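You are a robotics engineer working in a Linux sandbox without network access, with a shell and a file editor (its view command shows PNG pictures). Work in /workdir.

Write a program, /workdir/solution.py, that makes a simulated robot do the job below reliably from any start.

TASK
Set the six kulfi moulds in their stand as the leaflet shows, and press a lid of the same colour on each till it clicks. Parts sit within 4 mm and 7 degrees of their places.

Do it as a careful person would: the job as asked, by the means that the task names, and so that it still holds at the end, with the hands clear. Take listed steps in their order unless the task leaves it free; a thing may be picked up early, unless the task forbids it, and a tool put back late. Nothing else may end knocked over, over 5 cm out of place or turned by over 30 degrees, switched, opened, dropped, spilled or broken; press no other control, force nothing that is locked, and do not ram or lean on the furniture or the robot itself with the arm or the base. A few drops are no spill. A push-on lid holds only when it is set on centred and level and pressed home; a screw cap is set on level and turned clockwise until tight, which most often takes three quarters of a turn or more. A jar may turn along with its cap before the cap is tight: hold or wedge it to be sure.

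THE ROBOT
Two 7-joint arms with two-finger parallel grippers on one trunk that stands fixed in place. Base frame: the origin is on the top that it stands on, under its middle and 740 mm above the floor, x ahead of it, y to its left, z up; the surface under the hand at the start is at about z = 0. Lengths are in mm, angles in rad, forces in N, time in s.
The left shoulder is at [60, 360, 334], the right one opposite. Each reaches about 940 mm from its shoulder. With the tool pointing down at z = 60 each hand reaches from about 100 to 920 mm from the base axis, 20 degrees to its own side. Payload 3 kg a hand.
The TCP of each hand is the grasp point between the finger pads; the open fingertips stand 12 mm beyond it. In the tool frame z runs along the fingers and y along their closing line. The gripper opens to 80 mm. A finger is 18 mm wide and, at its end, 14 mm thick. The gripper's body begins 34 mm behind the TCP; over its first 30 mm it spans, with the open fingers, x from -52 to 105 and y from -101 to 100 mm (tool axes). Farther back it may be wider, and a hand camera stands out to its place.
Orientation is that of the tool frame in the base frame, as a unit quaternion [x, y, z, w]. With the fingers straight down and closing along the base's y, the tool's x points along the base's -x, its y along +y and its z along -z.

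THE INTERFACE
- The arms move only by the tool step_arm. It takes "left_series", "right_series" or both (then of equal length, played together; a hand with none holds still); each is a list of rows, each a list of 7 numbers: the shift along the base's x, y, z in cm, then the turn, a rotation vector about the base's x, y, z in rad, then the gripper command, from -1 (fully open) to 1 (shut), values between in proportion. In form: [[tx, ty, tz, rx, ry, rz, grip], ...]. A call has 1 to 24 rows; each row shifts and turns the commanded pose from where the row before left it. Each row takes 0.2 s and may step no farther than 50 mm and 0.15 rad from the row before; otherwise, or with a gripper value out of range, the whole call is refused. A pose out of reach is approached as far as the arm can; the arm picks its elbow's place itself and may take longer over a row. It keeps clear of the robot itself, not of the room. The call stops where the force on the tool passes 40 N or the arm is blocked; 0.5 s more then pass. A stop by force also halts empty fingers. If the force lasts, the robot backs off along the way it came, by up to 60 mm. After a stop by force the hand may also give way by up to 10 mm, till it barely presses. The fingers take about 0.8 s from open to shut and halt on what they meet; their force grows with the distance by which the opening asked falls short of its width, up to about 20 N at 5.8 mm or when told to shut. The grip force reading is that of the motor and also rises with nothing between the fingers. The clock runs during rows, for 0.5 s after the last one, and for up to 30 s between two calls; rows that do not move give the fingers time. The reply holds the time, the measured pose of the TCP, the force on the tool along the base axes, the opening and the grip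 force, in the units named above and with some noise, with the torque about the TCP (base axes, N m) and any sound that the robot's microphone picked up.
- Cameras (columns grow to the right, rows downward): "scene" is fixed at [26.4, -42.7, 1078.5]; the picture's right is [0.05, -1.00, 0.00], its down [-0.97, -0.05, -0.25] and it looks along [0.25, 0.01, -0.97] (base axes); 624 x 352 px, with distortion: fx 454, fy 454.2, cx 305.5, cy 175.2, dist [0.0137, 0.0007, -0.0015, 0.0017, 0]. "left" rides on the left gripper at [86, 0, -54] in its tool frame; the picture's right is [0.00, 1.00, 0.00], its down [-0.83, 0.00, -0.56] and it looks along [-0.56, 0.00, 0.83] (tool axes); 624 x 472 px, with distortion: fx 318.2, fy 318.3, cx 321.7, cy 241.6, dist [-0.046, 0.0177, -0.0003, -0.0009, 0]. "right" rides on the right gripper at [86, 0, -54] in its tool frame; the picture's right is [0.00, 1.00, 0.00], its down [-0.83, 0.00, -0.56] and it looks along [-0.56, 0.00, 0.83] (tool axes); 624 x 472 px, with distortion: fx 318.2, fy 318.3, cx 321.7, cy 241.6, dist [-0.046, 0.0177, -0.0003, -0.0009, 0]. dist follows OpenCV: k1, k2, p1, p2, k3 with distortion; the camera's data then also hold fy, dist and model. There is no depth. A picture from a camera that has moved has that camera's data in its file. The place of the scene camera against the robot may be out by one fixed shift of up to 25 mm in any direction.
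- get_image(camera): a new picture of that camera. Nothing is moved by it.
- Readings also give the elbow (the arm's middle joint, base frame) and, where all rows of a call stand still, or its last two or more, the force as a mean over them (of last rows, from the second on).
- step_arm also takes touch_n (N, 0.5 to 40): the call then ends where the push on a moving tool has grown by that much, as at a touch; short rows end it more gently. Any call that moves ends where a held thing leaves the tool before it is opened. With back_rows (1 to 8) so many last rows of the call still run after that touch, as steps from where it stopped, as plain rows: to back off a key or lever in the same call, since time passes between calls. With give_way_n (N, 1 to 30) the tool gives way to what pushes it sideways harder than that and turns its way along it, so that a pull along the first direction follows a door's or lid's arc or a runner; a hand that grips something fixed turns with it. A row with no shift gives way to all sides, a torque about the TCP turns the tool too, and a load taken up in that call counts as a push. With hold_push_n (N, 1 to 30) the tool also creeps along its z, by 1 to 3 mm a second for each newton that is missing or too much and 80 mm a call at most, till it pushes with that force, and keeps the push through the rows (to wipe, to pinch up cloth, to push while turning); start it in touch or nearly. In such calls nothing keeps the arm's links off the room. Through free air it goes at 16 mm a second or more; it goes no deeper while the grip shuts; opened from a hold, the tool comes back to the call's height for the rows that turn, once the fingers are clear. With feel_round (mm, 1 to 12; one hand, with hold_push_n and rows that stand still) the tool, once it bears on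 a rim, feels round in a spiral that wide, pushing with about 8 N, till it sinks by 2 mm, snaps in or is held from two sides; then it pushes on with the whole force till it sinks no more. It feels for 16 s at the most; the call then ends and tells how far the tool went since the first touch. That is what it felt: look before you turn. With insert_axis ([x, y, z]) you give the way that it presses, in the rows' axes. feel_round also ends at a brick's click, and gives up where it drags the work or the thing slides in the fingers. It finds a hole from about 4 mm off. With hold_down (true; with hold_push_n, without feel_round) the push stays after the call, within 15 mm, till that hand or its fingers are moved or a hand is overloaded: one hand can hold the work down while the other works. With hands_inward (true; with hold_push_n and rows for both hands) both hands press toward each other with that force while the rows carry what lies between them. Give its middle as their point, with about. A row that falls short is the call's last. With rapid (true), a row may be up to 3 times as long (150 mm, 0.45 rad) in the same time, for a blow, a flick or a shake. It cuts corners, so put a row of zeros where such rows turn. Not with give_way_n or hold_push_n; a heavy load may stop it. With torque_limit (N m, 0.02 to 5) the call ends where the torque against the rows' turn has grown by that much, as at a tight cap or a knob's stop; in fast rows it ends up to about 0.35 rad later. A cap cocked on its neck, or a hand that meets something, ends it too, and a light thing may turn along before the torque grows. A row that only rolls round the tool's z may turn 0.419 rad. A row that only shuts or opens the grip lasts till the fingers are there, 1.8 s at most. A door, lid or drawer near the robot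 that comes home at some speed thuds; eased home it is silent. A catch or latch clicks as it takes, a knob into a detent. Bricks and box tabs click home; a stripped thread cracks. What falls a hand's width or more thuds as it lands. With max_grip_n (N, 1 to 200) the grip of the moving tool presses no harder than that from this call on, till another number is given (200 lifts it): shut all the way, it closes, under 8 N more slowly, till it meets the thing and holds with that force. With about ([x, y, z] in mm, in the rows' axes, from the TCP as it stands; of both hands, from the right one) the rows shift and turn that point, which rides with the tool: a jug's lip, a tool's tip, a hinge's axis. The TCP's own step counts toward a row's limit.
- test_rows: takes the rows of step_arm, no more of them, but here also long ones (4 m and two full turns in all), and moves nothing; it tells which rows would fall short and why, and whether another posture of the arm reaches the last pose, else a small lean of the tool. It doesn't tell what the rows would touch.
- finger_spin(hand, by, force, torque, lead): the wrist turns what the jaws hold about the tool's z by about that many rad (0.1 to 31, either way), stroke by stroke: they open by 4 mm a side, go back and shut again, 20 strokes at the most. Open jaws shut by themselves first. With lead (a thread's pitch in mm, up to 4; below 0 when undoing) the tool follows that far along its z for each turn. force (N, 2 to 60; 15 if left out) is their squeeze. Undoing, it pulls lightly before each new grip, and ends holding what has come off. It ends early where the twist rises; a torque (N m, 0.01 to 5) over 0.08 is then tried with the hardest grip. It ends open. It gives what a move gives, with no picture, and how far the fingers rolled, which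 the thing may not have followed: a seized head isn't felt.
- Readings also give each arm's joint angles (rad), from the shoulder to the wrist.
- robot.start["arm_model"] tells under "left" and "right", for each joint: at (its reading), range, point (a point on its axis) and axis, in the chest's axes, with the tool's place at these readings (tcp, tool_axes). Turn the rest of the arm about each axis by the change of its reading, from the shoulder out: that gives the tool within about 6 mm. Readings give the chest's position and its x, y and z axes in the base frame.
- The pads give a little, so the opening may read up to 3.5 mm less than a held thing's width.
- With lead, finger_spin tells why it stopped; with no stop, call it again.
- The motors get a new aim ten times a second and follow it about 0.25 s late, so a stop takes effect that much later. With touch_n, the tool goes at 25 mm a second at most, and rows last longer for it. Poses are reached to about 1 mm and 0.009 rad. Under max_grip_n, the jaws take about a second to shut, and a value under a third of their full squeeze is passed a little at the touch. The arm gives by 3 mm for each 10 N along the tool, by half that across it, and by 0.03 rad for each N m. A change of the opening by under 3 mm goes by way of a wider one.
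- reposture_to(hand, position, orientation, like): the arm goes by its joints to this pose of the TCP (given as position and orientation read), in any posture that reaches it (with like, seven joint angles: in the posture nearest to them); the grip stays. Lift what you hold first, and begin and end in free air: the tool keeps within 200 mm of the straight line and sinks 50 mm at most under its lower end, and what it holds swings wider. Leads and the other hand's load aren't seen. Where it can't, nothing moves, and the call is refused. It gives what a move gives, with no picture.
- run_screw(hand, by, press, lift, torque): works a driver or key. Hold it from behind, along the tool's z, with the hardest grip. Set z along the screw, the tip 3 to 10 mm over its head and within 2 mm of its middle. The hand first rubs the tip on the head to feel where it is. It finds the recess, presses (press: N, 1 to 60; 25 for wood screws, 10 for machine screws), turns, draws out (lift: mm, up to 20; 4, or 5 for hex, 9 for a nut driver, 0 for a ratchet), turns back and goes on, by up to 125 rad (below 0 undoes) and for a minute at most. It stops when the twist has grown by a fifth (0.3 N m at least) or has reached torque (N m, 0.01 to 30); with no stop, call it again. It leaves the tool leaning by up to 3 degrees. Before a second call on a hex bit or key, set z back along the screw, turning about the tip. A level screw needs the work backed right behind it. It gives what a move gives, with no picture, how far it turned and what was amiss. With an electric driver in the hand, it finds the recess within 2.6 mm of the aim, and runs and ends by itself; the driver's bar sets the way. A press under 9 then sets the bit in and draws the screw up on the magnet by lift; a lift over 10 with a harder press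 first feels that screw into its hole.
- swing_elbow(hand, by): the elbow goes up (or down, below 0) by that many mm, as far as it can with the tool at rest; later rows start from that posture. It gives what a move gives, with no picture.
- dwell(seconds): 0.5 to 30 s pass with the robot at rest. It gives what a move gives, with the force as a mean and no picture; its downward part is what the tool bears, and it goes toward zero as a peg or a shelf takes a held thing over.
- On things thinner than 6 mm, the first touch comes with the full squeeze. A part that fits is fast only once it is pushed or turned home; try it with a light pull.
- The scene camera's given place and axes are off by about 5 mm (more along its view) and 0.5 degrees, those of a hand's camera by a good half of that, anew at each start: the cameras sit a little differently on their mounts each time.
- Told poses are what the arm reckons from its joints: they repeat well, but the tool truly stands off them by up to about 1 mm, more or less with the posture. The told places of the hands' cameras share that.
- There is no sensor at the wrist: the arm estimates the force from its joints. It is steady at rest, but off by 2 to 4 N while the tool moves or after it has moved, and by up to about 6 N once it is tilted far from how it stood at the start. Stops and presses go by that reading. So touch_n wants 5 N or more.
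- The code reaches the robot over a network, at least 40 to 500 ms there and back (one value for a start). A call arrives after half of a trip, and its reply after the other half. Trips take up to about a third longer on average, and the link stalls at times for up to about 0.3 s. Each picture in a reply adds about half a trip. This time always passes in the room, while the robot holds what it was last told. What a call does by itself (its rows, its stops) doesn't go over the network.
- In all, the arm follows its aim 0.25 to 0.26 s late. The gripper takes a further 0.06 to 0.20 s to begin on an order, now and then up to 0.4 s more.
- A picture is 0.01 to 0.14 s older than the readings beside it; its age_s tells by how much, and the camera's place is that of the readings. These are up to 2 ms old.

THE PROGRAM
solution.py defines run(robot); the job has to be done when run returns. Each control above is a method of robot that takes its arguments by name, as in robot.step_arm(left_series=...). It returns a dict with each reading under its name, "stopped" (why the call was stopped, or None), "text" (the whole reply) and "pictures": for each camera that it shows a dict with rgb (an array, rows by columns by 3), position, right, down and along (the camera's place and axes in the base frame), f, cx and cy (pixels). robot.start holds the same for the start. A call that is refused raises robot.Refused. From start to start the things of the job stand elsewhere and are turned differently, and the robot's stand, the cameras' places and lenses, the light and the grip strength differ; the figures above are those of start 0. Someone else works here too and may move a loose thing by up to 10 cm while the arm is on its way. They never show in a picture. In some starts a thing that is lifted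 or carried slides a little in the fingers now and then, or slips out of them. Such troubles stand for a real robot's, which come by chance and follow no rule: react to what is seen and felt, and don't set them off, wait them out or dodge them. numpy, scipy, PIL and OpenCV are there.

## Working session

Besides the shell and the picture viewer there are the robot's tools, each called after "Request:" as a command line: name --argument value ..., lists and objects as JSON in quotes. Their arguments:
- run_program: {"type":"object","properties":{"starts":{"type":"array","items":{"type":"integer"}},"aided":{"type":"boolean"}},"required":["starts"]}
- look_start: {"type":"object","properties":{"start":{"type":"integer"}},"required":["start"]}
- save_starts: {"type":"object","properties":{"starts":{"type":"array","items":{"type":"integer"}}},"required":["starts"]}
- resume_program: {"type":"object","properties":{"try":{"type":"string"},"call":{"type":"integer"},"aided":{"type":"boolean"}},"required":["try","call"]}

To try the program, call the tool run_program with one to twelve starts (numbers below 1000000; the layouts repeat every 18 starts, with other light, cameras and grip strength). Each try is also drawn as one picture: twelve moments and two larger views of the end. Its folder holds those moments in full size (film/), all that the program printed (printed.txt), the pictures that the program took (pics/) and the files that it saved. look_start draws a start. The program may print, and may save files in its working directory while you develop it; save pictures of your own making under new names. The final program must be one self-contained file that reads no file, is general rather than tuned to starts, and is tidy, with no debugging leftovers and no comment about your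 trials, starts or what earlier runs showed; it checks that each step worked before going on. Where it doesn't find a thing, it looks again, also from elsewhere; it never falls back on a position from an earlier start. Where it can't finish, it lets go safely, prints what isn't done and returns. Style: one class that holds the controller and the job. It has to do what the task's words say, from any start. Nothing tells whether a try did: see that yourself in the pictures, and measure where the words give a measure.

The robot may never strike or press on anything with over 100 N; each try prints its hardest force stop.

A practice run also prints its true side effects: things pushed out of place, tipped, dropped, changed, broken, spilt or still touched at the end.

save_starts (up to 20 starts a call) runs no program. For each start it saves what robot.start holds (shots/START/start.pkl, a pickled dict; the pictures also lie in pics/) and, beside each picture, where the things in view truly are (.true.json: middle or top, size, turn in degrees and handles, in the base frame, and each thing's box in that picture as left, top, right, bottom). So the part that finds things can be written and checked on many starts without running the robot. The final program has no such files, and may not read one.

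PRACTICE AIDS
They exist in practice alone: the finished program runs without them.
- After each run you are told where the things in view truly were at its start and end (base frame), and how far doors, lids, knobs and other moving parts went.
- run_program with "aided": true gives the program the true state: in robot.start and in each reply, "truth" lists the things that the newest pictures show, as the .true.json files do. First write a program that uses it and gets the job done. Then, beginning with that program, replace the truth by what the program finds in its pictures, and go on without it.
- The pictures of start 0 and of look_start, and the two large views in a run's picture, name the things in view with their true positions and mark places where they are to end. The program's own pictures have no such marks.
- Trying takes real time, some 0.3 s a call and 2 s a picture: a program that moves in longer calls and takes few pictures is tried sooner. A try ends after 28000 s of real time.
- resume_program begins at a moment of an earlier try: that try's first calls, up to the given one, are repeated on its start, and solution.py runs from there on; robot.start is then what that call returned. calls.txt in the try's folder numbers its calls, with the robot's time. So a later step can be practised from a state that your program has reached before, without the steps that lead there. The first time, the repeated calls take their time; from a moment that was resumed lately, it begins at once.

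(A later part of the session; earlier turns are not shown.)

Request:
run_program --starts '[200,201,202,203,204,205,206,207,208]'

```text
start 200: the program ran to its end; ended at 1673 s after 695 calls; force stops 1, the hardest at 40 N; side effects: none; picture: runs/032_start200/film.png
truly, at the start (base frame, mm): kulfi stand middle [365.0, -44.0, 23.0], turned -85.0 degrees; yellow kulfi mould middle [388.0, 252.0, 43.0], turned -127.0 degrees; green kulfi mould middle [498.0, 334.0, 39.0], turned 55.0 degrees; pink kulfi mould middle [204.0, 5.0, 39.0], turned -76.0 degrees; pink kulfi mould middle [320.0, 146.0, 43.0], turned -89.0 degrees; green kulfi mould middle [499.0, 207.0, 39.0], turned 88.0 degrees; yellow kulfi mould middle [318.0, 304.0, 43.0], turned 90.0 degrees; yellow mould lid middle [388.0, -420.0, 12.0], turned 14.0 degrees; green mould lid middle [311.0, -378.0, 12.0], turned 75.0 degrees; pink mould lid middle [521.0, -314.0, 8.0], turned 168.0 degrees; pink mould lid middle [409.0, -228.0, 12.0], turned 107.0 degrees; green mould lid middle [212.0, -354.0, 8.0], turned 166.0 degrees; yellow mould lid middle [195.0, -139.0, 8.0], turned 8.0 degrees; kulfi leaflet middle [652.0, -40.0, 133.0], turned -93.0 degrees; small grey tray middle [360.0, -325.0, 7.0], turned -90.0 degrees; stone mortar middle [700.0, -490.0, 45.0], turned -90.0 degrees
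truly, at the end (base frame, mm): kulfi stand middle [365.0, -44.0, 23.0], turned -85.0 degrees; yellow kulfi mould middle [396.0, 30.0, 46.0], turned 19.0 degrees; green kulfi mould middle [329.0, -48.0, 46.0], turned 89.0 degrees; pink kulfi mould middle [407.0, -112.0, 46.0], turned -80.0 degrees; pink kulfi mould middle [323.0, 25.0, 46.0], turned -91.0 degrees; green kulfi mould middle [400.0, -41.0, 46.0], turned 50.0 degrees; yellow kulfi mould middle [336.0, -120.0, 46.0], turned -26.0 degrees; yellow mould lid middle [336.0, -120.0, 82.0], turned 82.0 degrees; green mould lid middle [400.0, -41.0, 82.0], turned 51.0 degrees; pink mould lid middle [407.0, -112.0, 82.0], turned -177.0 degrees; pink mould lid middle [519.0, -135.0, 8.0], turned 147.0 degrees; green mould lid middle [329.0, -48.0, 82.0], turned -166.0 degrees; yellow mould lid middle [396.0, 30.0, 82.0], turned -12.0 degrees; red checked cloth middle [301.0, 520.0, 24.0], its own corners [[383.0, 523.0, 1.0], [331.0, 423.0, 1.0], [215.0, 407.0, 18.0], [347.0, 566.0, 1.0]], 21% lying open; yellow dishcloth middle [490.0, 506.0, 18.0], its own corners [[447.0, 516.0, 6.0], [490.0, 431.0, 1.0], [544.0, 539.0, 6.0], [499.0, 619.0, 2.0]], 25% lying open; small grey tray middle [360.0, -325.0, 7.0], turned -90.0 degrees
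At the mould of the back middle hole: the left hand didn't arrive: dropped for practice.
At the mould of the back left hole: the left hand didn't arrive: dropped for practice.
At the mould of the front right hole: the left hand didn't arrive: dropped for practice.
At the lid of the back right hole: the right hand didn't arrive: dropped for practice.
At the lid of the back middle hole: the right hand didn't arrive: dropped for practice.
At the lid of the back left hole: the right hand didn't arrive: dropped for practice.
At the lid of the back left hole: the right hand didn't arrive: stopped in row 6 (right hand): the force on the tool changed by as much as was asked; the commanded pose now lies on the row's line, as far along as the tool got.
At the lid of the front right hole: the right hand didn't arrive: dropped for practice.
At the lid of the front middle hole: the right hand didn't arrive: out of reach.
At the lid of the front left hole: the fingers didn't shut on the pink lid as they should.
At the lid of the front middle hole: the right hand didn't arrive: dropped for practice.
NUDGE lid pink [ 515.07 -136.18   16.5 ] [0. 0. 1.]
At the lid of the front left hole: no loose pink lid could be taken where it lay.
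NUDGE lid pink [ 516.07 -134.67   16.5 ] [0. 0. 1.]
At the lid of the front left hole: no loose pink lid could be taken where it lay.
NUDGE lid pink [ 515.37 -135.1    16.5 ] [0. 0. 1.]
At the lid of the front left hole: no loose pink lid could be taken where it lay.
NUDGE lid pink [ 517.35 -134.24   16.5 ] [0. 0. 1.]
At the lid of the front left hole: no loose pink lid could be taken where it lay.
NUDGE lid pink [ 514.63 -134.99   16.5 ] [0. 0. 1.]
At the lid of the front left hole: no loose pink lid could be taken where it lay.
NUDGE lid pink [ 516.16 -133.93   16.5 ] [0. 0. 1.]
At the lid of the front left hole: no loose pink lid could be taken where it lay.
Not done: the lid of the front left hole.
real 2568 {'step_arm': 1020.32, 'get_image': 338.95, 'test_rows': 280.21, 'reposture_to': 19.48} cpu 539 views 211

start 201: the program ran to its end; ended at 1496 s after 724 calls; force stops 0; side effects: none; picture: runs/032_start201/film.png
truly, at the start (base frame, mm): kulfi stand middle [262.0, -57.0, 23.0], turned -1.0 degrees; yellow kulfi mould middle [214.0, 106.0, 39.0], turned -36.0 degrees; green kulfi mould middle [503.0, 336.0, 39.0], turned 63.0 degrees; pink kulfi mould middle [322.0, 131.0, 43.0], turned 90.0 degrees; pink kulfi mould middle [383.0, 249.0, 43.0], turned 14.0 degrees; green kulfi mould middle [401.0, 154.0, 43.0], turned 99.0 degrees; yellow kulfi mould middle [230.0, 238.0, 39.0], turned 27.0 degrees; yellow mould lid middle [481.0, -406.0, 8.0], turned -121.0 degrees; green mould lid middle [436.0, -126.0, 8.0], turned 86.0 degrees; pink mould lid middle [412.0, -323.0, 12.0], turned 162.0 degrees; pink mould lid middle [441.0, -35.0, 8.0], turned 134.0 degrees; green mould lid middle [222.0, -325.0, 8.0], turned -112.0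 degrees; yellow mould lid middle [379.0, -399.0, 12.0], turned -84.0 degrees; small grey tray middle [360.0, -325.0, 7.0], turned -90.0 degrees; kulfi leaflet middle [641.0, -97.0, 133.0], turned -84.0 degrees; teal t-shirt middle [370.0, -618.0, 32.0], its own corners (two of the hem, then the upper outer ends) [[365.0, -539.0, 1.0], [373.0, -611.0, 1.0], [271.0, -667.0, 1.0], [447.0, -563.0, 1.0]], the middle of its top edge [347.0, -702.0, 5.0], 20% lying open
truly, at the end (base frame, mm): kulfi stand middle [262.0, -57.0, 23.0], turned -1.0 degrees; yellow kulfi mould middle [333.0, -95.0, 46.0], turned -35.0 degrees; green kulfi mould middle [262.0, -21.0, 46.0], turned -10.0 degrees; pink kulfi mould middle [188.0, -90.0, 46.0], turned 6.0 degrees; pink kulfi mould middle [336.0, -24.0, 46.0], turned -60.0 degrees; green kulfi mould middle [261.0, -93.0, 46.0], turned 165.0 degrees; yellow kulfi mould middle [191.0, -19.0, 46.0], turned 96.0 degrees; yellow mould lid middle [191.0, -19.0, 82.0], turned -28.0 degrees; green mould lid middle [262.0, -21.0, 82.0], turned 118.0 degrees; pink mould lid middle [188.0, -90.0, 82.0], turned -134.0 degrees; pink mould lid middle [336.0, -24.0, 82.0], turned -50.0 degrees; green mould lid middle [261.0, -93.0, 82.0], turned 6.0 degrees; yellow mould lid middle [333.0, -95.0, 82.0], turned 30.0 degrees; red checked cloth middle [301.0, 520.0, 24.0], its own corners [[383.0, 523.0, 1.0], [331.0, 423.0, 1.0], [215.0, 407.0, 18.0], [347.0, 566.0, 1.0]], 21% lying open; yellow dishcloth middle [490.0, 506.0, 18.0], its own corners [[447.0, 516.0, 6.0], [490.0, 431.0, 1.0], [544.0, 539.0, 6.0], [499.0, 619.0, 2.0]], 25% lying open; small grey tray middle [360.0, -325.0, 7.0], turned -90.0 degrees
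At the mould of the back middle hole: the left hand didn't arrive: dropped for practice.
At the mould of the front right hole: the left hand didn't arrive: dropped for practice.
At the mould of the front middle hole: the left hand didn't arrive: dropped for practice.
At the lid of the back right hole: the right hand didn't arrive: dropped for practice.
At the lid of the back middle hole: the left hand didn't arrive: dropped for practice.
At the lid of the front right hole: the right hand didn't arrive: dropped for practice.
At the lid of the front middle hole: the green lid isn't where it was.
At the lid of the front left hole: the right hand didn't arrive: stopped in row 5 (right hand): the force on the tool changed by as much as was asked; the commanded pose now lies on the row's line, as far along as the tool got.
NUDGE lid green [ 438.02 -126.92   16.93] [ 0.13 -0.05  0.99]
At the lid of the front middle hole: no loose green lid could be taken where it lay.
NUDGE lid pink [ 431.46 -101.87   25.74] [-0.05  0.46  0.89]
At the lid of the front left hole: no loose pink lid could be taken where it lay.
At the lid of the front middle hole: the green lid isn't where it was.
NUDGE lid pink [ 435.44 -107.07   16.5 ] [0. 0. 1.]
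At the lid of the front left hole: no loose pink lid could be taken where it lay.
NUDGE lid green [ 437.47 -127.07   15.91] [ 0.09 -0.1   0.99]
At the lid of the front middle hole: no loose green lid could be taken where it lay.
At the lid of the front middle hole: no loose green lid is to be seen.
At the lid of the front middle hole: the right hand didn't arrive: dropped for practice.
All six moulds are in the stand with their lids on.
real 2528 {'step_arm': 919.62, 'get_image': 290.43, 'test_rows': 329.04, 'reposture_to': 8.86} cpu 585 views 211

start 202: the program ran to its end; ended at 1194 s after 584 calls; force stops 0; side effects: none; picture: runs/032_start202/film.png
truly, at the start (base frame, mm): kulfi stand middle [392.0, -102.0, 23.0], turned -87.0 degrees; yellow kulfi mould middle [319.0, 175.0, 43.0], turned 90.0 degrees; green kulfi mould middle [435.0, 364.0, 39.0], turned -179.0 degrees; pink kulfi mould middle [494.0, 287.0, 39.0], turned -7.0 degrees; pink kulfi mould middle [213.0, 134.0, 39.0], turned -90.0 degrees; green kulfi mould middle [408.0, 190.0, 43.0], turned -108.0 degrees; yellow kulfi mould middle [227.0, 288.0, 39.0], turned 7.0 degrees; yellow mould lid middle [582.0, -477.0, 8.0], turned 114.0 degrees; green mould lid middle [361.0, -471.0, 12.0], turned 172.0 degrees; pink mould lid middle [231.0, -251.0, 8.0], turned -39.0 degrees; pink mould lid middle [392.0, -318.0, 12.0], turned 156.0 degrees; green mould lid middle [228.0, -377.0, 8.0], turned 114.0 degrees; yellow mould lid middle [220.0, -96.0, 8.0], turned 23.0 degrees; kulfi leaflet middle [620.0, -142.0, 133.0], turned -94.0 degrees; small black tray middle [360.0, 175.0, 7.0], turned -90.0 degrees; yellow dishcloth middle [490.0, 456.0, 18.0], its own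 corners [[447.0, 466.0, 6.0], [490.0, 381.0, 1.0], [544.0, 489.0, 6.0], [499.0, 569.0, 2.0]], 25% lying open
truly, at the end (base frame, mm): kulfi stand middle [392.0, -102.0, 23.0], turned -87.0 degrees; yellow kulfi mould middle [425.0, -28.0, 46.0], turned -167.0 degrees; green kulfi mould middle [358.0, -104.0, 46.0], turned 163.0 degrees; pink kulfi mould middle [352.0, -33.0, 46.0], turned 20.0 degrees; pink kulfi mould middle [431.0, -173.0, 46.0], turned -15.0 degrees; green kulfi mould middle [427.0, -100.0, 46.0], turned 171.0 degrees; yellow kulfi mould middle [359.0, -176.0, 46.0], turned 77.0 degrees; yellow mould lid middle [425.0, -28.0, 82.0], turned 167.0 degrees; green mould lid middle [358.0, -104.0, 82.0], turned -107.0 degrees; pink mould lid middle [352.0, -33.0, 82.0], turned -72.0 degrees; pink mould lid middle [431.0, -173.0, 82.0], turned -27.0 degrees; green mould lid middle [427.0, -100.0, 82.0], turned -111.0 degrees; yellow mould lid middle [359.0, -176.0, 82.0], turned 75.0 degrees; red checked cloth middle [301.0, 470.0, 24.0], its own corners [[383.0, 473.0, 1.0], [331.0, 373.0, 1.0], [215.0, 357.0, 18.0], [347.0, 516.0, 1.0]], 21% lying open; yellow dishcloth middle [490.0, 456.0, 18.0], its own corners [[447.0, 466.0, 6.0], [490.0, 381.0, 1.0], [544.0, 489.0, 6.0], [499.0, 569.0, 2.0]], 25% lying open; small grey tray middle [360.0, -375.0, 7.0], turned -90.0 degrees
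At the mould of the front right hole: the left hand didn't arrive: dropped for practice.
At the mould of the front middle hole: the left hand didn't arrive: dropped for practice.
At the lid of the back left hole: the right hand didn't arrive: dropped for practice.
NUDGE lid yellow [352.74   7.29  28.61] [ 0.04 -1.    0.02]
At the lid of the front right hole: no loose yellow lid could be taken where it lay.
At the lid of the front middle hole: the right hand didn't arrive: dropped for practice.
NUDGE lid yellow [352.35  22.77  30.52] [-0.06  1.   -0.01]
At the lid of the front right hole: no loose yellow lid could be taken where it lay.
NUDGE lid yellow [353.32   8.07  28.08] [ 0.04 -1.   -0.03]
At the lid of the front right hole: no loose yellow lid could be taken where it lay.
NUDGE lid yellow [352.92   8.37  26.04] [ 0.05 -1.   -0.06]
At the lid of the front right hole: no loose yellow lid could be taken where it lay.
At the lid of the front right hole: the right hand didn't arrive: dropped for practice.
All six moulds are in the stand with their lids on.
real 2251 {'step_arm': 847.75, 'get_image': 231.39, 'test_rows': 237.92, 'reposture_to': 34.27} cpu 406 views 162

start 203: the program ran to its end; ended at 1127 s after 520 calls; force stops 0; side effects: none; picture: runs/032_start203/film.png
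truly, at the start (base frame, mm): kulfi stand middle [374.0, -117.0, 23.0], turned -87.0 degrees; yellow kulfi mould middle [247.0, -14.0, 39.0], turned 155.0 degrees; green kulfi mould middle [388.0, 154.0, 43.0], turned -136.0 degrees; pink kulfi mould middle [213.0, 104.0, 39.0], turned -12.0 degrees; pink kulfi mould middle [503.0, 236.0, 39.0], turned -109.0 degrees; green kulfi mould middle [222.0, 195.0, 39.0], turned -24.0 degrees; yellow kulfi mould middle [319.0, 254.0, 43.0], turned 90.0 degrees; yellow mould lid middle [419.0, -312.0, 12.0], turned -180.0 degrees; green mould lid middle [212.0, -226.0, 8.0], turned -162.0 degrees; pink mould lid middle [588.0, -435.0, 8.0], turned 73.0 degrees; pink mould lid middle [213.0, -512.0, 8.0], turned 156.0 degrees; green mould lid middle [215.0, -319.0, 8.0], turned 103.0 degrees; yellow mould lid middle [312.0, -423.0, 12.0], turned -105.0 degrees; kulfi leaflet middle [635.0, -88.0, 133.0], turned -84.0 degrees; small black tray middle [360.0, 175.0, 7.0], turned -90.0 degrees; small grey tray middle [360.0, -375.0, 7.0], turned -90.0 degrees
truly, at the end (base frame, mm): kulfi stand middle [374.0, -117.0, 23.0], turned -87.0 degrees; yellow kulfi mould middle [406.0, -43.0, 46.0], turned 122.0 degrees; green kulfi mould middle [410.0, -116.0, 46.0], turned -169.0 degrees; pink kulfi mould middle [412.0, -187.0, 46.0], turned 73.0 degrees; pink kulfi mould middle [334.0, -47.0, 46.0], turned -135.0 degrees; green kulfi mould middle [338.0, -119.0, 46.0], turned 177.0 degrees; yellow kulfi mould middle [341.0, -191.0, 46.0], turned -33.0 degrees; yellow mould lid middle [406.0, -43.0, 82.0], turned -108.0 degrees; green mould lid middle [410.0, -116.0, 82.0], turned 47.0 degrees; pink mould lid middle [412.0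, -187.0, 82.0], turned 169.0 degrees; pink mould lid middle [334.0, -47.0, 82.0], turned -4.0 degrees; green mould lid middle [338.0, -119.0, 82.0], turned -117.0 degrees; yellow mould lid middle [341.0, -191.0, 82.0], turned -13.0 degrees; red checked cloth middle [301.0, 470.0, 24.0], its own corners [[383.0, 473.0, 1.0], [331.0, 373.0, 1.0], [215.0, 357.0, 18.0], [347.0, 516.0, 1.0]], 21% lying open; yellow dishcloth middle [490.0, 456.0, 18.0], its own corners [[447.0, 466.0, 6.0], [490.0, 381.0, 1.0], [544.0, 489.0, 6.0], [499.0, 569.0, 2.0]], 25% lying open; small grey tray middle [360.0, -375.0, 7.0], turned -90.0 degrees
At the mould of the back right hole: the pink mould isn't where it was.
At the mould of the back middle hole: the left hand didn't arrive: dropped for practice.
At the mould of the back left hole: the left hand didn't arrive: dropped for practice.
At the mould of the back right hole: the left hand didn't arrive: dropped for practice.
At the lid of the back middle hole: the left hand didn't arrive: dropped for practice.
At the lid of the front right hole: the right hand didn't arrive: dropped for practice.
At the lid of the front left hole: the right hand didn't arrive: dropped for practice.
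All six moulds are in the stand with their lids on.
real 1868 {'step_arm': 700.7, 'get_image': 218.01, 'test_rows': 198.49, 'reposture_to': 23.14} cpu 303 views 139

start 204: the program ran to its end; ended at 1133 s after 536 calls; force stops 0; side effects: none; picture: runs/032_start204/film.png
truly, at the start (base frame, mm): kulfi stand middle [360.0, -100.0, 23.0], turned -90.0 degrees; yellow kulfi mould middle [388.0, 183.0, 43.0], turned 138.0 degrees; green kulfi mould middle [327.0, 259.0, 43.0], turned 38.0 degrees; pink kulfi mould middle [198.0, -89.0, 39.0], turned 22.0 degrees; pink kulfi mould middle [498.0, 231.0, 39.0], turned -33.0 degrees; green kulfi mould middle [320.0, 153.0, 43.0], turned -90.0 degrees; yellow mould lid middle [225.0, -403.0, 8.0], turned 25.0 degrees; green mould lid middle [491.0, -369.0, 8.0], turned -70.0 degrees; pink mould lid middle [221.0, -201.0, 8.0], turned 20.0 degrees; pink mould lid middle [403.0, -384.0, 12.0], turned -87.0 degrees; green mould lid middle [376.0, -303.0, 12.0], turned -56.0 degrees; yellow mould lid middle [225.0, -316.0, 8.0], turned 41.0 degrees; kulfi leaflet middle [646.0, -159.0, 133.0], turned -92.0 degrees; small grey tray middle [371.0, -383.0, 7.0], turned -90.0 degrees; stone mortar middle [700.0, -540.0, 45.0], turned -90.0 degrees; lid middle [690.0, -690.0, 126.0], turned -90.0 degrees
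truly, at the end (base frame, mm): kulfi stand middle [360.0, -100.0, 23.0], turned -90.0 degrees; yellow kulfi mould middle [396.0, -28.0, 46.0], turned 90.0 degrees; green kulfi mould middle [323.0, -99.0, 46.0], turned 135.0 degrees; pink kulfi mould middle [396.0, -172.0, 46.0], turned -19.0 degrees; pink kulfi mould middle [324.0, -29.0, 46.0], turned -19.0 degrees; green kulfi mould middle [395.0, -99.0, 46.0], turned -134.0 degrees; yellow kulfi mould middle [323.0, -172.0, 46.0], turned 37.0 degrees; yellow mould lid middle [323.0, -172.0, 82.0], turned -173.0 degrees; green mould lid middle [323.0, -99.0, 82.0], turned 44.0 degrees; pink mould lid middle [396.0, -172.0, 82.0], turned -138.0 degrees; pink mould lid middle [324.0, -29.0, 82.0], turned -46.0 degrees; green mould lid middle [395.0, -99.0, 82.0], turned -88.0 degrees; yellow mould lid middle [396.0, -28.0, 82.0], turned 174.0 degrees; red checked cloth middle [301.0, 470.0, 24.0], its own corners [[383.0, 473.0, 1.0], [331.0, 373.0, 1.0], [215.0, 357.0, 18.0], [347.0, 516.0, 1.0]], 21% lying open; small grey tray middle [371.0, -383.0, 7.0], turned -90.0 degrees; yellow dishcloth middle [490.0, 456.0, 18.0], its own corners [[447.0, 466.0, 6.0], [490.0, 381.0, 1.0], [544.0, 489.0, 6.0], [499.0, 569.0, 2.0]], 25% lying open
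At the mould of the back middle hole: the left hand didn't arrive: dropped for practice.
At the mould of the front middle hole: the left hand didn't arrive: dropped for practice.
At the lid of the back middle hole: the right hand didn't arrive: dropped for practice.
At the lid of the back left hole: the right hand didn't arrive: dropped for practice.
At the lid of the front right hole: the right hand didn't arrive: dropped for practice.
At the lid of the front middle hole: the right hand didn't arrive: dropped for practice.
At the lid of the front middle hole: the green lid isn't where it was.
All six moulds are in the stand with their lids on.
real 1846 {'step_arm': 746.61, 'get_image': 216.44, 'test_rows': 197.54, 'reposture_to': 25.97} cpu 295 views 143

start 205: the program ran to its end; ended at 1019 s after 447 calls; force stops 0; side effects: none; picture: runs/032_start205/film.png
truly, at the start (base frame, mm): kulfi stand middle [264.0, 11.0, 23.0], turned 172.0 degrees; yellow kulfi mould middle [219.0, 276.0, 39.0], turned 17.0 degrees; green kulfi mould middle [401.0, 354.0, 43.0], turned 90.0 degrees; pink kulfi mould middle [319.0, 196.0, 43.0], turned 90.0 degrees; pink kulfi mould middle [502.0, 335.0, 39.0], turned 71.0 degrees; green kulfi mould middle [451.0, -2.0, 39.0], turned -72.0 degrees; yellow kulfi mould middle [381.0, 269.0, 43.0], turned -112.0 degrees; yellow mould lid middle [354.0, -370.0, 12.0], turned -51.0 degrees; green mould lid middle [215.0, -404.0, 8.0], turned 105.0 degrees; pink mould lid middle [619.0, -237.0, 8.0], turned -99.0 degrees; pink mould lid middle [519.0, -366.0, 8.0], turned 101.0 degrees; green mould lid middle [364.0, -123.0, 8.0], turned -176.0 degrees; yellow mould lid middle [343.0, -280.0, 12.0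], turned 117.0 degrees; kulfi leaflet middle [608.0, 43.0, 133.0], turned -89.0 degrees; stone mortar middle [700.0, -440.0, 45.0], turned -90.0 degrees; lid middle [690.0, -590.0, 126.0], turned -90.0 degrees
truly, at the end (base frame, mm): kulfi stand middle [264.0, 11.0, 23.0], turned 172.0 degrees; yellow kulfi mould middle [332.0, -35.0, 46.0], turned 158.0 degrees; green kulfi mould middle [269.0, 47.0, 46.0], turned 14.0 degrees; pink kulfi mould middle [340.0, 38.0, 46.0], turned 144.0 degrees; pink kulfi mould middle [188.0, -13.0, 46.0], turned 50.0 degrees; green kulfi mould middle [492.0, 8.0, 19.0], turned -166.0 degrees; yellow kulfi mould middle [197.0, 56.0, 46.0], turned -108.0 degrees; yellow mould lid middle [354.0, -370.0, 12.0], turned -51.0 degrees; green mould lid middle [215.0, -404.0, 8.0], turned 105.0 degrees; pink mould lid middle [619.0, -237.0, 8.0], turned -99.0 degrees; pink mould lid middle [519.0, -366.0, 8.0], turned 101.0 degrees; green mould lid middle [364.0, -123.0, 8.0], turned -176.0 degrees; yellow mould lid middle [343.0, -280.0, 12.0], turned 117.0 degrees; teal t-shirt middle [369.0, -568.0, 32.0], its own corners (two of the hem, then the upper outer ends) [[365.0, -489.0, 1.0], [373.0, -561.0, 1.0], [271.0, -617.0, 1.0], [446.0, -513.0, 1.0]], the middle of its top edge [347.0, -652.0, 5.0], 20% lying open; red checked cloth middle [302.0, 570.0, 24.0], its own corners [[383.0, 573.0, 1.0], [331.0, 473.0, 1.0], [215.0, 457.0, 18.0], [347.0, 616.0, 1.0]], 21% lying open; yellow dishcloth middle [490.0, 556.0, 18.0], its own corners [[447.0, 566.0, 6.0], [490.0, 481.0, 1.0], [544.0, 589.0, 6.0], [499.0, 669.0, 2.0]], 25% lying open
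At the mould of the back right hole: the left hand didn't arrive: dropped for practice.
At the mould of the back middle hole: the right hand didn't arrive: dropped for practice.
At the mould of the back left hole: the yellow mould isn't where it was.
At the mould of the back left hole: the left hand didn't arrive: dropped for practice.
At the mould of the front right hole: the left hand didn't arrive: dropped for practice.
NUDGE mould green [496.32 -85.22  24.23] [ 0.37 -0.92  0.11]
At the mould of the front middle hole: no loose green mould could be taken where it lay.
At the mould of the front right hole: the left hand didn't arrive: stopped in row 7 (left hand): the held thing left the tool; the commanded pose is now the measured one.
NUDGE mould green [497.02 -27.53  17.96] [ 0.1  -0.99  0.09]
At the mould of the front middle hole: no loose green mould could be taken where it lay.
NUDGE mould green [495.75 -31.48  24.31] [ 0.11 -0.99  0.11]
At the mould of the front middle hole: no loose green mould could be taken where it lay.
NUDGE mould green [496.76 -30.04  19.82] [ 0.11 -0.99  0.09]
At the mould of the front middle hole: no loose green mould could be taken where it lay.
NUDGE mould green [495.48 -31.03  24.13] [ 0.1  -0.99  0.11]
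At the mould of the front middle hole: no loose green mould could be taken where it lay.
NUDGE mould green [494.24  43.02  15.19] [ 0.08  0.99 -0.11]
At the mould of the front middle hole: no loose green mould could be taken where it lay.
NUDGE mould green [496.1  -30.62  19.71] [ 0.12 -0.99  0.06]
At the mould of the front middle hole: no loose green mould could be taken where it lay.
Not done: the mould of the front middle hole, the lid of the back right hole, the lid of the back middle hole, the lid of the back left hole, the lid of the front right hole, the lid of the front middle hole, the lid of the front left hole.
real 1866 {'step_arm': 619.32, 'get_image': 211.71, 'test_rows': 165.62} cpu 430 views 143

start 206: the program ran to its end; ended at 930 s after 507 calls; force stops 0; side effects: none; picture: runs/032_start206/film.png
truly, at the start (base frame, mm): kulfi stand middle [387.0, -7.0, 23.0], turned -84.0 degrees; yellow kulfi mould middle [384.0, 303.0, 43.0], turned 65.0 degrees; green kulfi mould middle [215.0, 133.0, 39.0], turned -41.0 degrees; pink kulfi mould middle [210.0, 15.0, 39.0], turned 105.0 degrees; pink kulfi mould middle [223.0, 390.0, 39.0], turned -109.0 degrees; green kulfi mould middle [358.0, 198.0, 43.0], turned -157.0 degrees; yellow kulfi mould middle [502.0, 399.0, 39.0], turned -43.0 degrees; yellow mould lid middle [519.0, -464.0, 8.0], turned -118.0 degrees; green mould lid middle [362.0, -342.0, 12.0], turned -147.0 degrees; pink mould lid middle [234.0, -253.0, 8.0], turned 166.0 degrees; pink mould lid middle [235.0, -352.0, 8.0], turned 58.0 degrees; green mould lid middle [281.0, -431.0, 8.0], turned 175.0 degrees; yellow mould lid middle [541.0, -318.0, 8.0], turned -127.0 degrees; kulfi leaflet middle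 [644.0, 44.0, 133.0], turned -87.0 degrees; stone mortar middle [700.0, -440.0, 45.0], turned -90.0 degrees; small grey tray middle [360.0, -275.0, 7.0], turned -90.0 degrees
truly, at the end (base frame, mm): kulfi stand middle [387.0, -7.0, 23.0], turned -84.0 degrees; yellow kulfi mould middle [414.0, 69.0, 46.0], turned -44.0 degrees; green kulfi mould middle [423.0, -2.0, 46.0], turned 64.0 degrees; pink kulfi mould middle [431.0, -73.0, 46.0], turned 135.0 degrees; pink kulfi mould middle [342.0, 61.0, 46.0], turned -51.0 degrees; green kulfi mould middle [350.0, -11.0, 46.0], turned -70.0 degrees; yellow kulfi mould middle [358.0, -82.0, 46.0], turned -40.0 degrees; yellow mould lid middle [358.0, -82.0, 82.0], turned -55.0 degrees; green mould lid middle [423.0, -2.0, 82.0], turned -152.0 degrees; pink mould lid middle [431.0, -73.0, 82.0], turned 124.0 degrees; pink mould lid middle [342.0, 61.0, 82.0], turned -155.0 degrees; green mould lid middle [350.0, -11.0, 82.0], turned -94.0 degrees; yellow mould lid middle [414.0, 69.0, 82.0], turned -67.0 degrees; teal t-shirt middle [369.0, -568.0, 32.0], its own corners (two of the hem, then the upper outer ends) [[365.0, -489.0, 1.0], [373.0, -561.0, 1.0], [271.0, -617.0, 1.0], [446.0, -513.0, 1.0]], the middle of its top edge [347.0, -652.0, 5.0], 20% lying open; red checked cloth middle [302.0, 570.0, 24.0], its own corners [[383.0, 573.0, 1.0], [331.0, 473.0, 1.0], [215.0, 457.0, 18.0], [347.0, 616.0, 1.0]], 21% lying open; yellow dishcloth middle [490.0, 556.0, 18.0], its own corners [[447.0, 566.0, 6.0], [490.0, 481.0, 1.0], [544.0, 589.0, 6.0], [499.0, 669.0, 2.0]], 25% lying open
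At the mould of the back middle hole: the green mould isn't where it was.
At the mould of the back left hole: the left hand didn't arrive: dropped for practice.
At the mould of the front right hole: the left hand didn't arrive: dropped for practice.
At the mould of the front middle hole: the left hand didn't arrive: dropped for practice.
At the mould of the front left hole: the left hand didn't arrive: dropped for practice.
NUDGE mould pink [231.11 295.9   21.23] [ 0.07 -0.99  0.09]
At the mould of the front left hole: no loose pink mould could be taken where it lay.
At the lid of the front left hole: the right hand didn't arrive: dropped for practice.
All six moulds are in the stand with their lids on.
real 1611 {'step_arm': 605.23, 'get_image': 187.87, 'test_rows': 185.38, 'reposture_to': 4.78} cpu 289 views 137

start 207: the program ran to its end; ended at 1208 s after 616 calls; force stops 0; side effects: none; picture: runs/032_start207/film.png
truly, at the start (base frame, mm): kulfi stand middle [257.0, 108.0, 23.0], turned -80.0 degrees; yellow kulfi mould middle [486.0, 24.0, 39.0], turned -66.0 degrees; green kulfi mould middle [225.0, 474.0, 39.0], turned -35.0 degrees; pink kulfi mould middle [416.0, 179.0, 39.0], turned -7.0 degrees; pink kulfi mould middle [435.0, 410.0, 43.0], turned 93.0 degrees; green kulfi mould middle [363.0, 391.0, 43.0], turned 31.0 degrees; yellow kulfi mould middle [348.0, 486.0, 43.0], turned 93.0 degrees; yellow mould lid middle [549.0, -354.0, 8.0], turned 77.0 degrees; green mould lid middle [217.0, -189.0, 8.0], turned -76.0 degrees; pink mould lid middle [567.0, -239.0, 8.0], turned 125.0 degrees; pink mould lid middle [413.0, -84.0, 12.0], turned -55.0 degrees; green mould lid middle [237.0, -102.0, 8.0], turned -11.0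 degrees; yellow mould lid middle [215.0, -325.0, 8.0], turned 10.0 degrees; small black tray middle [393.0, 408.0, 7.0], turned -87.0 degrees; kulfi leaflet middle [641.0, 103.0, 133.0], turned -93.0 degrees; stone mortar middle [700.0, -340.0, 45.0], turned -90.0 degrees
truly, at the end (base frame, mm): kulfi stand middle [258.0, 109.0, 23.0], turned -79.0 degrees; yellow kulfi mould middle [280.0, 187.0, 46.0], turned 23.0 degrees; green kulfi mould middle [223.0, 102.0, 46.0], turned -68.0 degrees; pink kulfi mould middle [307.0, 44.0, 46.0], turned -24.0 degrees; green kulfi mould middle [293.0, 115.0, 46.0], turned -96.0 degrees; yellow kulfi mould middle [237.0, 30.0, 46.0], turned -127.0 degrees; yellow mould lid middle [237.0, 30.0, 82.0], turned 179.0 degrees; green mould lid middle [223.0, 102.0, 82.0], turned 40.0 degrees; pink mould lid middle [209.0, 173.0, 82.0], turned 43.0 degrees; pink mould lid middle [307.0, 44.0, 82.0], turned 18.0 degrees; green mould lid middle [293.0, 115.0, 82.0], turned -37.0 degrees; yellow mould lid middle [280.0, 187.0, 82.0], turned -57.0 degrees; teal t-shirt middle [369.0, -468.0, 32.0], its own corners (two of the hem, then the upper outer ends) [[365.0, -389.0, 1.0], [373.0, -461.0, 1.0], [271.0, -517.0, 1.0], [446.0, -413.0, 1.0]], the middle of its top edge [347.0, -552.0, 5.0], 20% lying open; small black tray middle [393.0, 408.0, 7.0], turned -87.0 degrees; lid middle [690.0, -490.0, 126.0], turned -90.0 degrees; red checked cloth middle [302.0, 670.0, 24.0], its own corners [[383.0, 673.0, 1.0], [331.0, 573.0, 1.0], [215.0, 557.0, 18.0], [347.0, 716.0, 1.0]], 21% lying open
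At the mould of the front right hole: the left hand didn't arrive: dropped for practice.
At the mould of the front middle hole: the left hand didn't arrive: dropped for practice.
At the mould of the front left hole: the left hand didn't arrive: dropped for practice.
At the lid of the back middle hole: the right hand didn't arrive: dropped for practice.
At the lid of the back left hole: the left hand didn't arrive: dropped for practice.
At the lid of the front right hole: the right hand didn't arrive: dropped for practice.
At the lid of the front left hole: the right hand didn't arrive: dropped for practice.
At the lid of the front right hole: the yellow lid isn't where it was.
At the lid of the front right hole: the yellow lid isn't where it was.
All six moulds are in the stand with their lids on.
real 2196 {'step_arm': 834.72, 'get_image': 234.88, 'test_rows': 257.46, 'reposture_to': 34.67} cpu 371 views 164

start 208: the program ran to its end; ended at 1051 s after 529 calls; force stops 0; side effects: none; picture: runs/032_start208/film.png
truly, at the start (base frame, mm): kulfi stand middle [254.0, -127.0, 23.0], turned 161.0 degrees; yellow kulfi mould middle [319.0, 175.0, 43.0], turned 90.0 degrees; green kulfi mould middle [400.0, 106.0, 43.0], turned -148.0 degrees; pink kulfi mould middle [501.0, 169.0, 39.0], turned -175.0 degrees; pink kulfi mould middle [222.0, 243.0, 39.0], turned 68.0 degrees; green kulfi mould middle [226.0, 125.0, 39.0], turned 18.0 degrees; yellow kulfi mould middle [319.0, 254.0, 43.0], turned 90.0 degrees; yellow mould lid middle [438.0, -143.0, 8.0], turned -95.0 degrees; green mould lid middle [477.0, -259.0, 8.0], turned 89.0 degrees; pink mould lid middle [357.0, -427.0, 12.0], turned -40.0 degrees; pink mould lid middle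 [579.0, -435.0, 8.0], turned -155.0 degrees; green mould lid middle [222.0, -285.0, 8.0], turned -46.0 degrees; yellow mould lid middle [317.0, -290.0, 12.0], turned 104.0 degrees; small grey tray middle [360.0, -375.0, 7.0], turned -90.0 degrees; stone mortar middle [700.0, -540.0, 45.0], turned -90.0 degrees; lid middle [690.0, -690.0, 126.0], turned -90.0 degrees
truly, at the end (base frame, mm): kulfi stand middle [254.0, -127.0, 23.0], turned 161.0 degrees; yellow kulfi mould middle [198.0, -70.0, 46.0], turned -14.0 degrees; green kulfi mould middle [242.0, -162.0, 46.0], turned -169.0 degrees; pink kulfi mould middle [333.0, -116.0, 46.0], turned -81.0 degrees; pink kulfi mould middle [174.0, -137.0, 46.0], turned 14.0 degrees; green kulfi mould middle [266.0, -92.0, 46.0], turned 52.0 degrees; yellow kulfi mould middle [311.0, -185.0, 46.0], turned -5.0 degrees; yellow mould lid middle [311.0, -185.0, 82.0], turned 140.0 degrees; green mould lid middle [242.0, -162.0, 82.0], turned -84.0 degrees; pink mould lid middle [333.0, -116.0, 82.0], turned -48.0 degrees; pink mould lid middle [174.0, -137.0, 82.0], turned 45.0 degrees; green mould lid middle [266.0, -92.0, 82.0], turned 35.0 degrees; yellow mould lid middle [198.0, -70.0, 82.0], turned -108.0 degrees; red checked cloth middle [301.0, 470.0, 24.0], its own corners [[383.0, 473.0, 1.0], [331.0, 373.0, 1.0], [215.0, 357.0, 18.0], [347.0, 516.0, 1.0]], 21% lying open; yellow dishcloth middle [490.0, 456.0, 18.0], its own corners [[447.0, 466.0, 6.0], [490.0, 381.0, 1.0], [544.0, 489.0, 6.0], [499.0, 569.0, 2.0]], 25% lying open; small grey tray middle [360.0, -375.0, 7.0], turned -90.0 degrees
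At the mould of the back right hole: the pink mould isn't where it was.
At the mould of the back left hole: the left hand didn't arrive: dropped for practice.
At the mould of the back right hole: the left hand didn't arrive: stopped in row 5 (left hand): the held thing left the tool; the commanded pose is now the measured one.
At the mould of the front left hole: the left hand didn't arrive: dropped for practice.
At the lid of the back left hole: the right hand didn't arrive: stopped in row 5 (right hand): the held thing left the tool; the commanded pose is now the measured one.
At the lid of the front middle hole: the right hand didn't arrive: dropped for practice.
At the lid of the front left hole: the right hand didn't arrive: dropped for practice.
All six moulds are in the stand with their lids on.
real 1802 {'step_arm': 695.23, 'get_image': 204.68, 'test_rows': 203.78, 'reposture_to': 5.92} cpu 297 views 145
```

```bash
cd /workdir; f(){ grep -v "fit_any_way\|not in reach" runs/032_start$1/log.txt | cut -c1-200 | grep -v "look [0-9]* \(left\|right\)$"; }; f 200 | grep -n "stopped\|out of\|NUDGE\|DROP" | grep -v "snap\|touch_n': 7" | cut -c1-220; echo; for s in 201 202 205 206; do echo $s; f $s | grep -A5 NUDGE | grep "NUDGE\|touch_n" | cut -c1-150; done
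```

```text
65:[ 150.1] DROP mould green
96:[ 227.6] DROP mould yellow
166:[ 383.5] DROP mould yellow
260:[ 573.7] DROP lid pink
288:[ 645.8] DROP lid green
318:[ 724.4] DROP lid yellow
393:[ 881.6] send right 7 {'touch_n': 9} [ 196.2  -134.9    30.3     0.17    0.35   -0.  ] F [-1.0, -0.1, 4.8] gap 68.6  stopped in row 6 (right hand): the force on the tool changed by as much as was aske
449:[1008.7] DROP lid yellow
499:[1159.2] send right 1 {} [ 522.1  -155.8    30.1     0.18   -0.2     0.  ] F [-1.0, 2.4, 4.7] gap 0.0  stopped in row 1 (right hand): the force on the tool passed its limit at 40 N (the readings are f
554:[1290.8] DROP lid green
574:[1329.1] NUDGE lid pink [ 515.07 -136.18   16.5 ] [0. 0. 1.]
610:[1442.2] NUDGE lid pink [ 516.07 -134.67   16.5 ] [0. 0. 1.]
630:[1485.0] NUDGE lid pink [ 515.37 -135.1    16.5 ] [0. 0. 1.]
647:[1538.1] NUDGE lid pink [ 517.35 -134.24   16.5 ] [0. 0. 1.]
664:[1594.1] NUDGE lid pink [ 514.63 -134.99   16.5 ] [0. 0. 1.]
679:[1646.8] NUDGE lid pink [ 516.16 -133.93   16.5 ] [0. 0. 1.]

201
[ 983.9] NUDGE lid green [ 438.02 -126.92   16.93] [ 0.13 -0.05  0.99]
[1054.4] NUDGE lid pink [ 431.46 -101.87   25.74] [-0.05  0.46  0.89]
[1149.9] NUDGE lid pink [ 435.44 -107.07   16.5 ] [0. 0. 1.]
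[1234.6] NUDGE lid green [ 437.47 -127.07   15.91] [ 0.09 -0.1   0.99]
202
[ 660.9] NUDGE lid yellow [352.74   7.29  28.61] [ 0.04 -1.    0.02]
[ 824.1] NUDGE lid yellow [352.35  22.77  30.52] [-0.06  1.   -0.01]
[ 907.9] NUDGE lid yellow [353.32   8.07  28.08] [ 0.04 -1.   -0.03]
[ 939.3] NUDGE lid yellow [352.92   8.37  26.04] [ 0.05 -1.   -0.06]
205
[ 501.5] NUDGE mould green [496.32 -85.22  24.23] [ 0.37 -0.92  0.11]
[ 541.5] send left 10 {'touch_n': 7} [ 482.6  -117.9    31.1     0.02   -0.     -0.  ] F [-0.7, -0.6, 0.5] gap 0.0  
[ 545.4] send left 13 {'touch_n': 7} [481.5  -46.1   31.1    0.02  -0.    -0.  ] F [-1.7, -1.6, -0.6] gap 0.0  
[ 687.5] NUDGE mould green [497.02 -27.53  17.96] [ 0.1  -0.99  0.09]
[ 803.3] NUDGE mould green [495.75 -31.48  24.31] [ 0.11 -0.99  0.11]
[ 842.8] NUDGE mould green [496.76 -30.04  19.82] [ 0.11 -0.99  0.09]
[ 891.4] NUDGE mould green [495.48 -31.03  24.13] [ 0.1  -0.99  0.11]
[ 942.1] NUDGE mould green [494.24  43.02  15.19] [ 0.08  0.99 -0.11]
[ 986.7] NUDGE mould green [496.1  -30.62  19.71] [ 0.12 -0.99  0.06]
206
[ 546.5] NUDGE mould pink [231.11 295.9   21.23] [ 0.07 -0.99  0.09]
[ 562.5] send left 10 {'touch_n': 7} [260.4  393.7   31.8   -0.54   0.6   -0.01] F [1.8, 2.9, 0.8] gap 0.0  
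[ 566.2] send left 14 {'touch_n': 7} [226.   329.8   29.9   -0.54   0.6    0.  ] F [1.3, 2.4, 0.8] gap 0.0  
```

View /workdir/runs/032_start205/film.png

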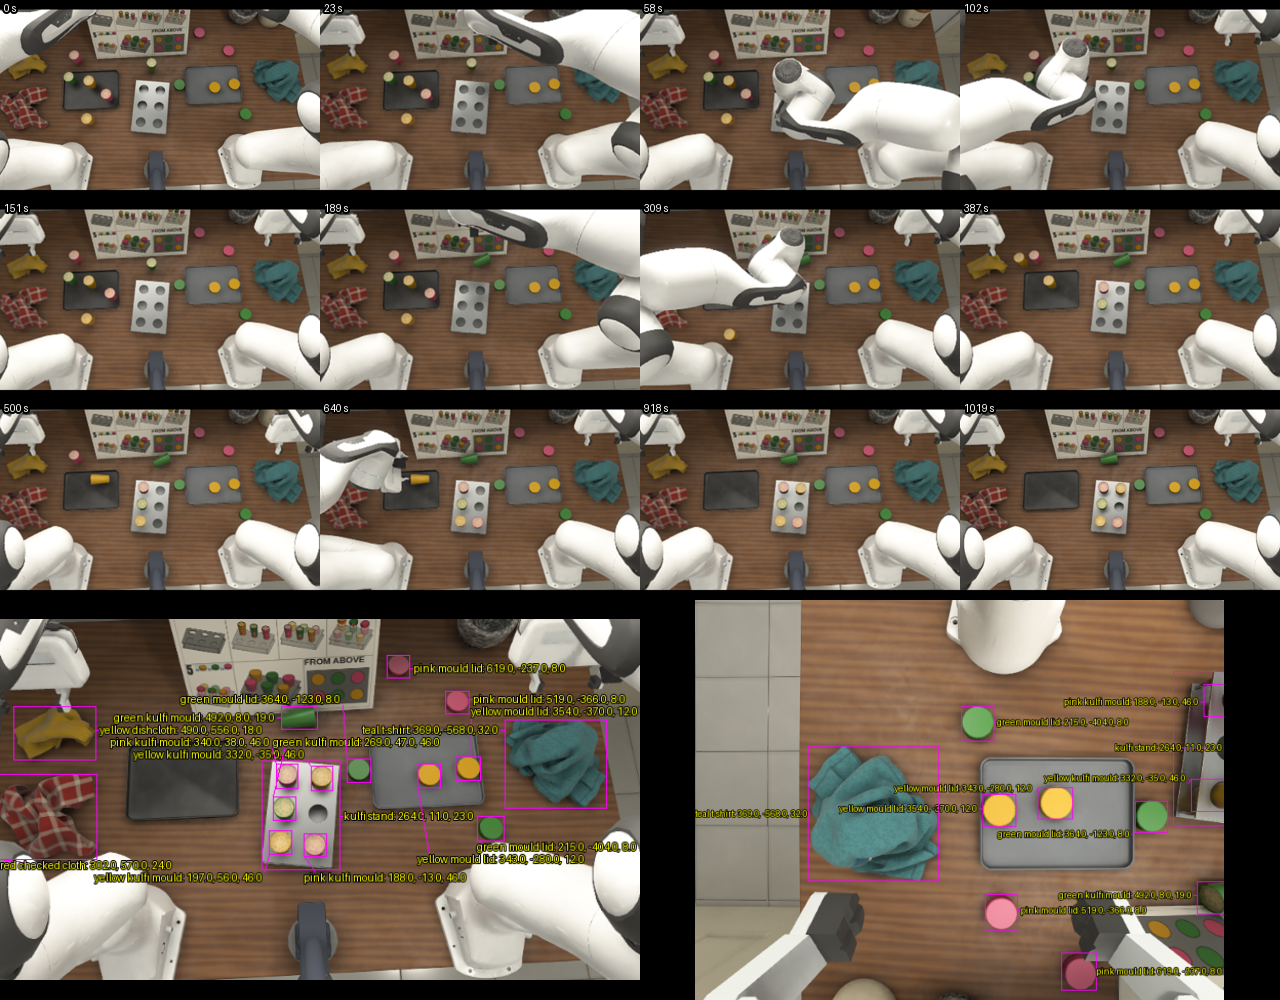

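```bash
cd /workdir && f(){ grep -v "fit_any_way\|not in reach" runs/032_start$1/log.txt | cut -c1-${2:-200} ; }; f 200 420 | grep -v "^.\{9\}send .* 3[45][0-9]\.[0-9] " | awk '/\[11[0-9][0-9]\./' | cut -c1-330 | tail -42
```

```text
[1102.7] look 135 left
[1105.4] look 136 left
[1108.4] look 137 left
[1112.2] look 138 right
[1115.5] look 139 right
[1118.2] look 140 right
[1121.3] look 141 right
[1123.5] send right 2 {} [ 390.4  -419.1   350.      0.01    0.6    -0.  ] F [-1.8, -0.5, 0.9] gap 77.9  
[1123.5]     stand [363.97 -44.16  46.    -1.48]
[1123.5] survey 78 [('lid', 'green', [212, -355, 16]), ('lid', 'pink', [518, -156, 16]), ('lid', 'yellow', [388, -291, 20])] [array([ 358.6 , -325.01,   13.11,   -1.57]), array([357.88, 223.12,  13.41,  -1.57])] [array([-3.36,  0.68,  3.45,  4.15, -1.52,  0.1 ]), array([ 7.41, -1.07, -8.66,  0.95, -1.4 , -0.44])]
[1123.5] ==== step (5, 'lid')
[1151.1] send right 10 {} [ 518.   -156.8   119.5     0.17   -0.2     0.  ] F [-0.4, -0.3, 3.5] gap 68.0  
[1151.1] look 142 right
[1151.1]     fetchsight lid pink [ 522.35 -156.45    6.95    0.03   -0.09] [ 521.61 -156.7    15.16] sup 0.83 score 0.83 seen 1.00
[1151.1]     fetchsight lid pink [ 522.37 -156.46    6.92    0.     -0.  ] [ 521.63 -156.71   15.13] sup 0.84 score 0.84 seen 1.00
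[1151.1]     sight lid pink [ 521.98 -156.49   16.63]  sup 0.90 score 0.90 seen 1.00
[1156.7] send right 6 {'touch_n': 9} [ 521.6  -156.     28.6     0.17   -0.2     0.  ] F [-1.7, 1.1, 5.4] gap 68.0  
[1156.7] look 143 right
[1156.7]     fetchsight lid pink [ 521.45 -155.54    8.9    -0.      0.  ] [ 521.49 -155.52   17.15] sup 0.79 score 0.79 seen 1.00
[1156.7]     fetchsight lid pink [ 521.43 -155.54    8.91    0.      0.  ] [ 521.47 -155.52   17.16] sup 0.78 score 0.78 seen 1.00
[1156.7]     sight lid pink [ 521.64 -155.52   17.01]  sup 0.79 score 0.79 seen 1.00
[1159.2] send right 1 {} [ 522.1  -155.8    30.1     0.18   -0.2     0.  ] F [-1.0, 2.4, 4.7] gap 0.0  stopped in row 1 (right hand): the force on the tool passed its limit at 40 N (the readings are from after the stop); the commanded pose is now the measured one
[1159.2] draw_back
[1162.1] send right 1 {} [ 522.2  -155.9    30.3     0.18   -0.2    -0.  ] F [-0.9, 2.1, 3.7] gap 60.5  
[1164.5] send right 7 {} [ 521.5  -155.9   174.4     0.18   -0.2    -0.  ] F [-0.7, 1.6, 2.8] gap 60.5  
[1169.9] look 144 left
[1173.1] look 145 left
[1175.8] look 146 left
[1179.0] send left 8 {} [414.4 370.6 350.   -0.    0.6  -0. ] F [0.0, -3.3, -1.9] gap 79.7  
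[1179.0] look 147 left
[1183.6] look 148 right
[1187.0] look 149 right
[1189.7] look 150 right
[1192.9] look 151 right
[1195.2]     stand [364.19 -44.14  46.    -1.48]
[1195.2] survey 63 [('lid', 'green', [212, -355, 16]), ('lid', 'pink', [517, -134, 16]), ('lid', 'yellow', [387, -291, 20])] [array([ 359.08, -325.24,   13.07,   -1.57]), array([358.98, 223.75,  13.47,  -1.57])] [array([-3.36,  0.68,  3.45,  4.15, -1.52,  0.1 ]), array([ 7.41, -1.07, -8.66,  0.95, -1.4 , -0.44])]
[1195.2] ==== step (3, 'lid')
```

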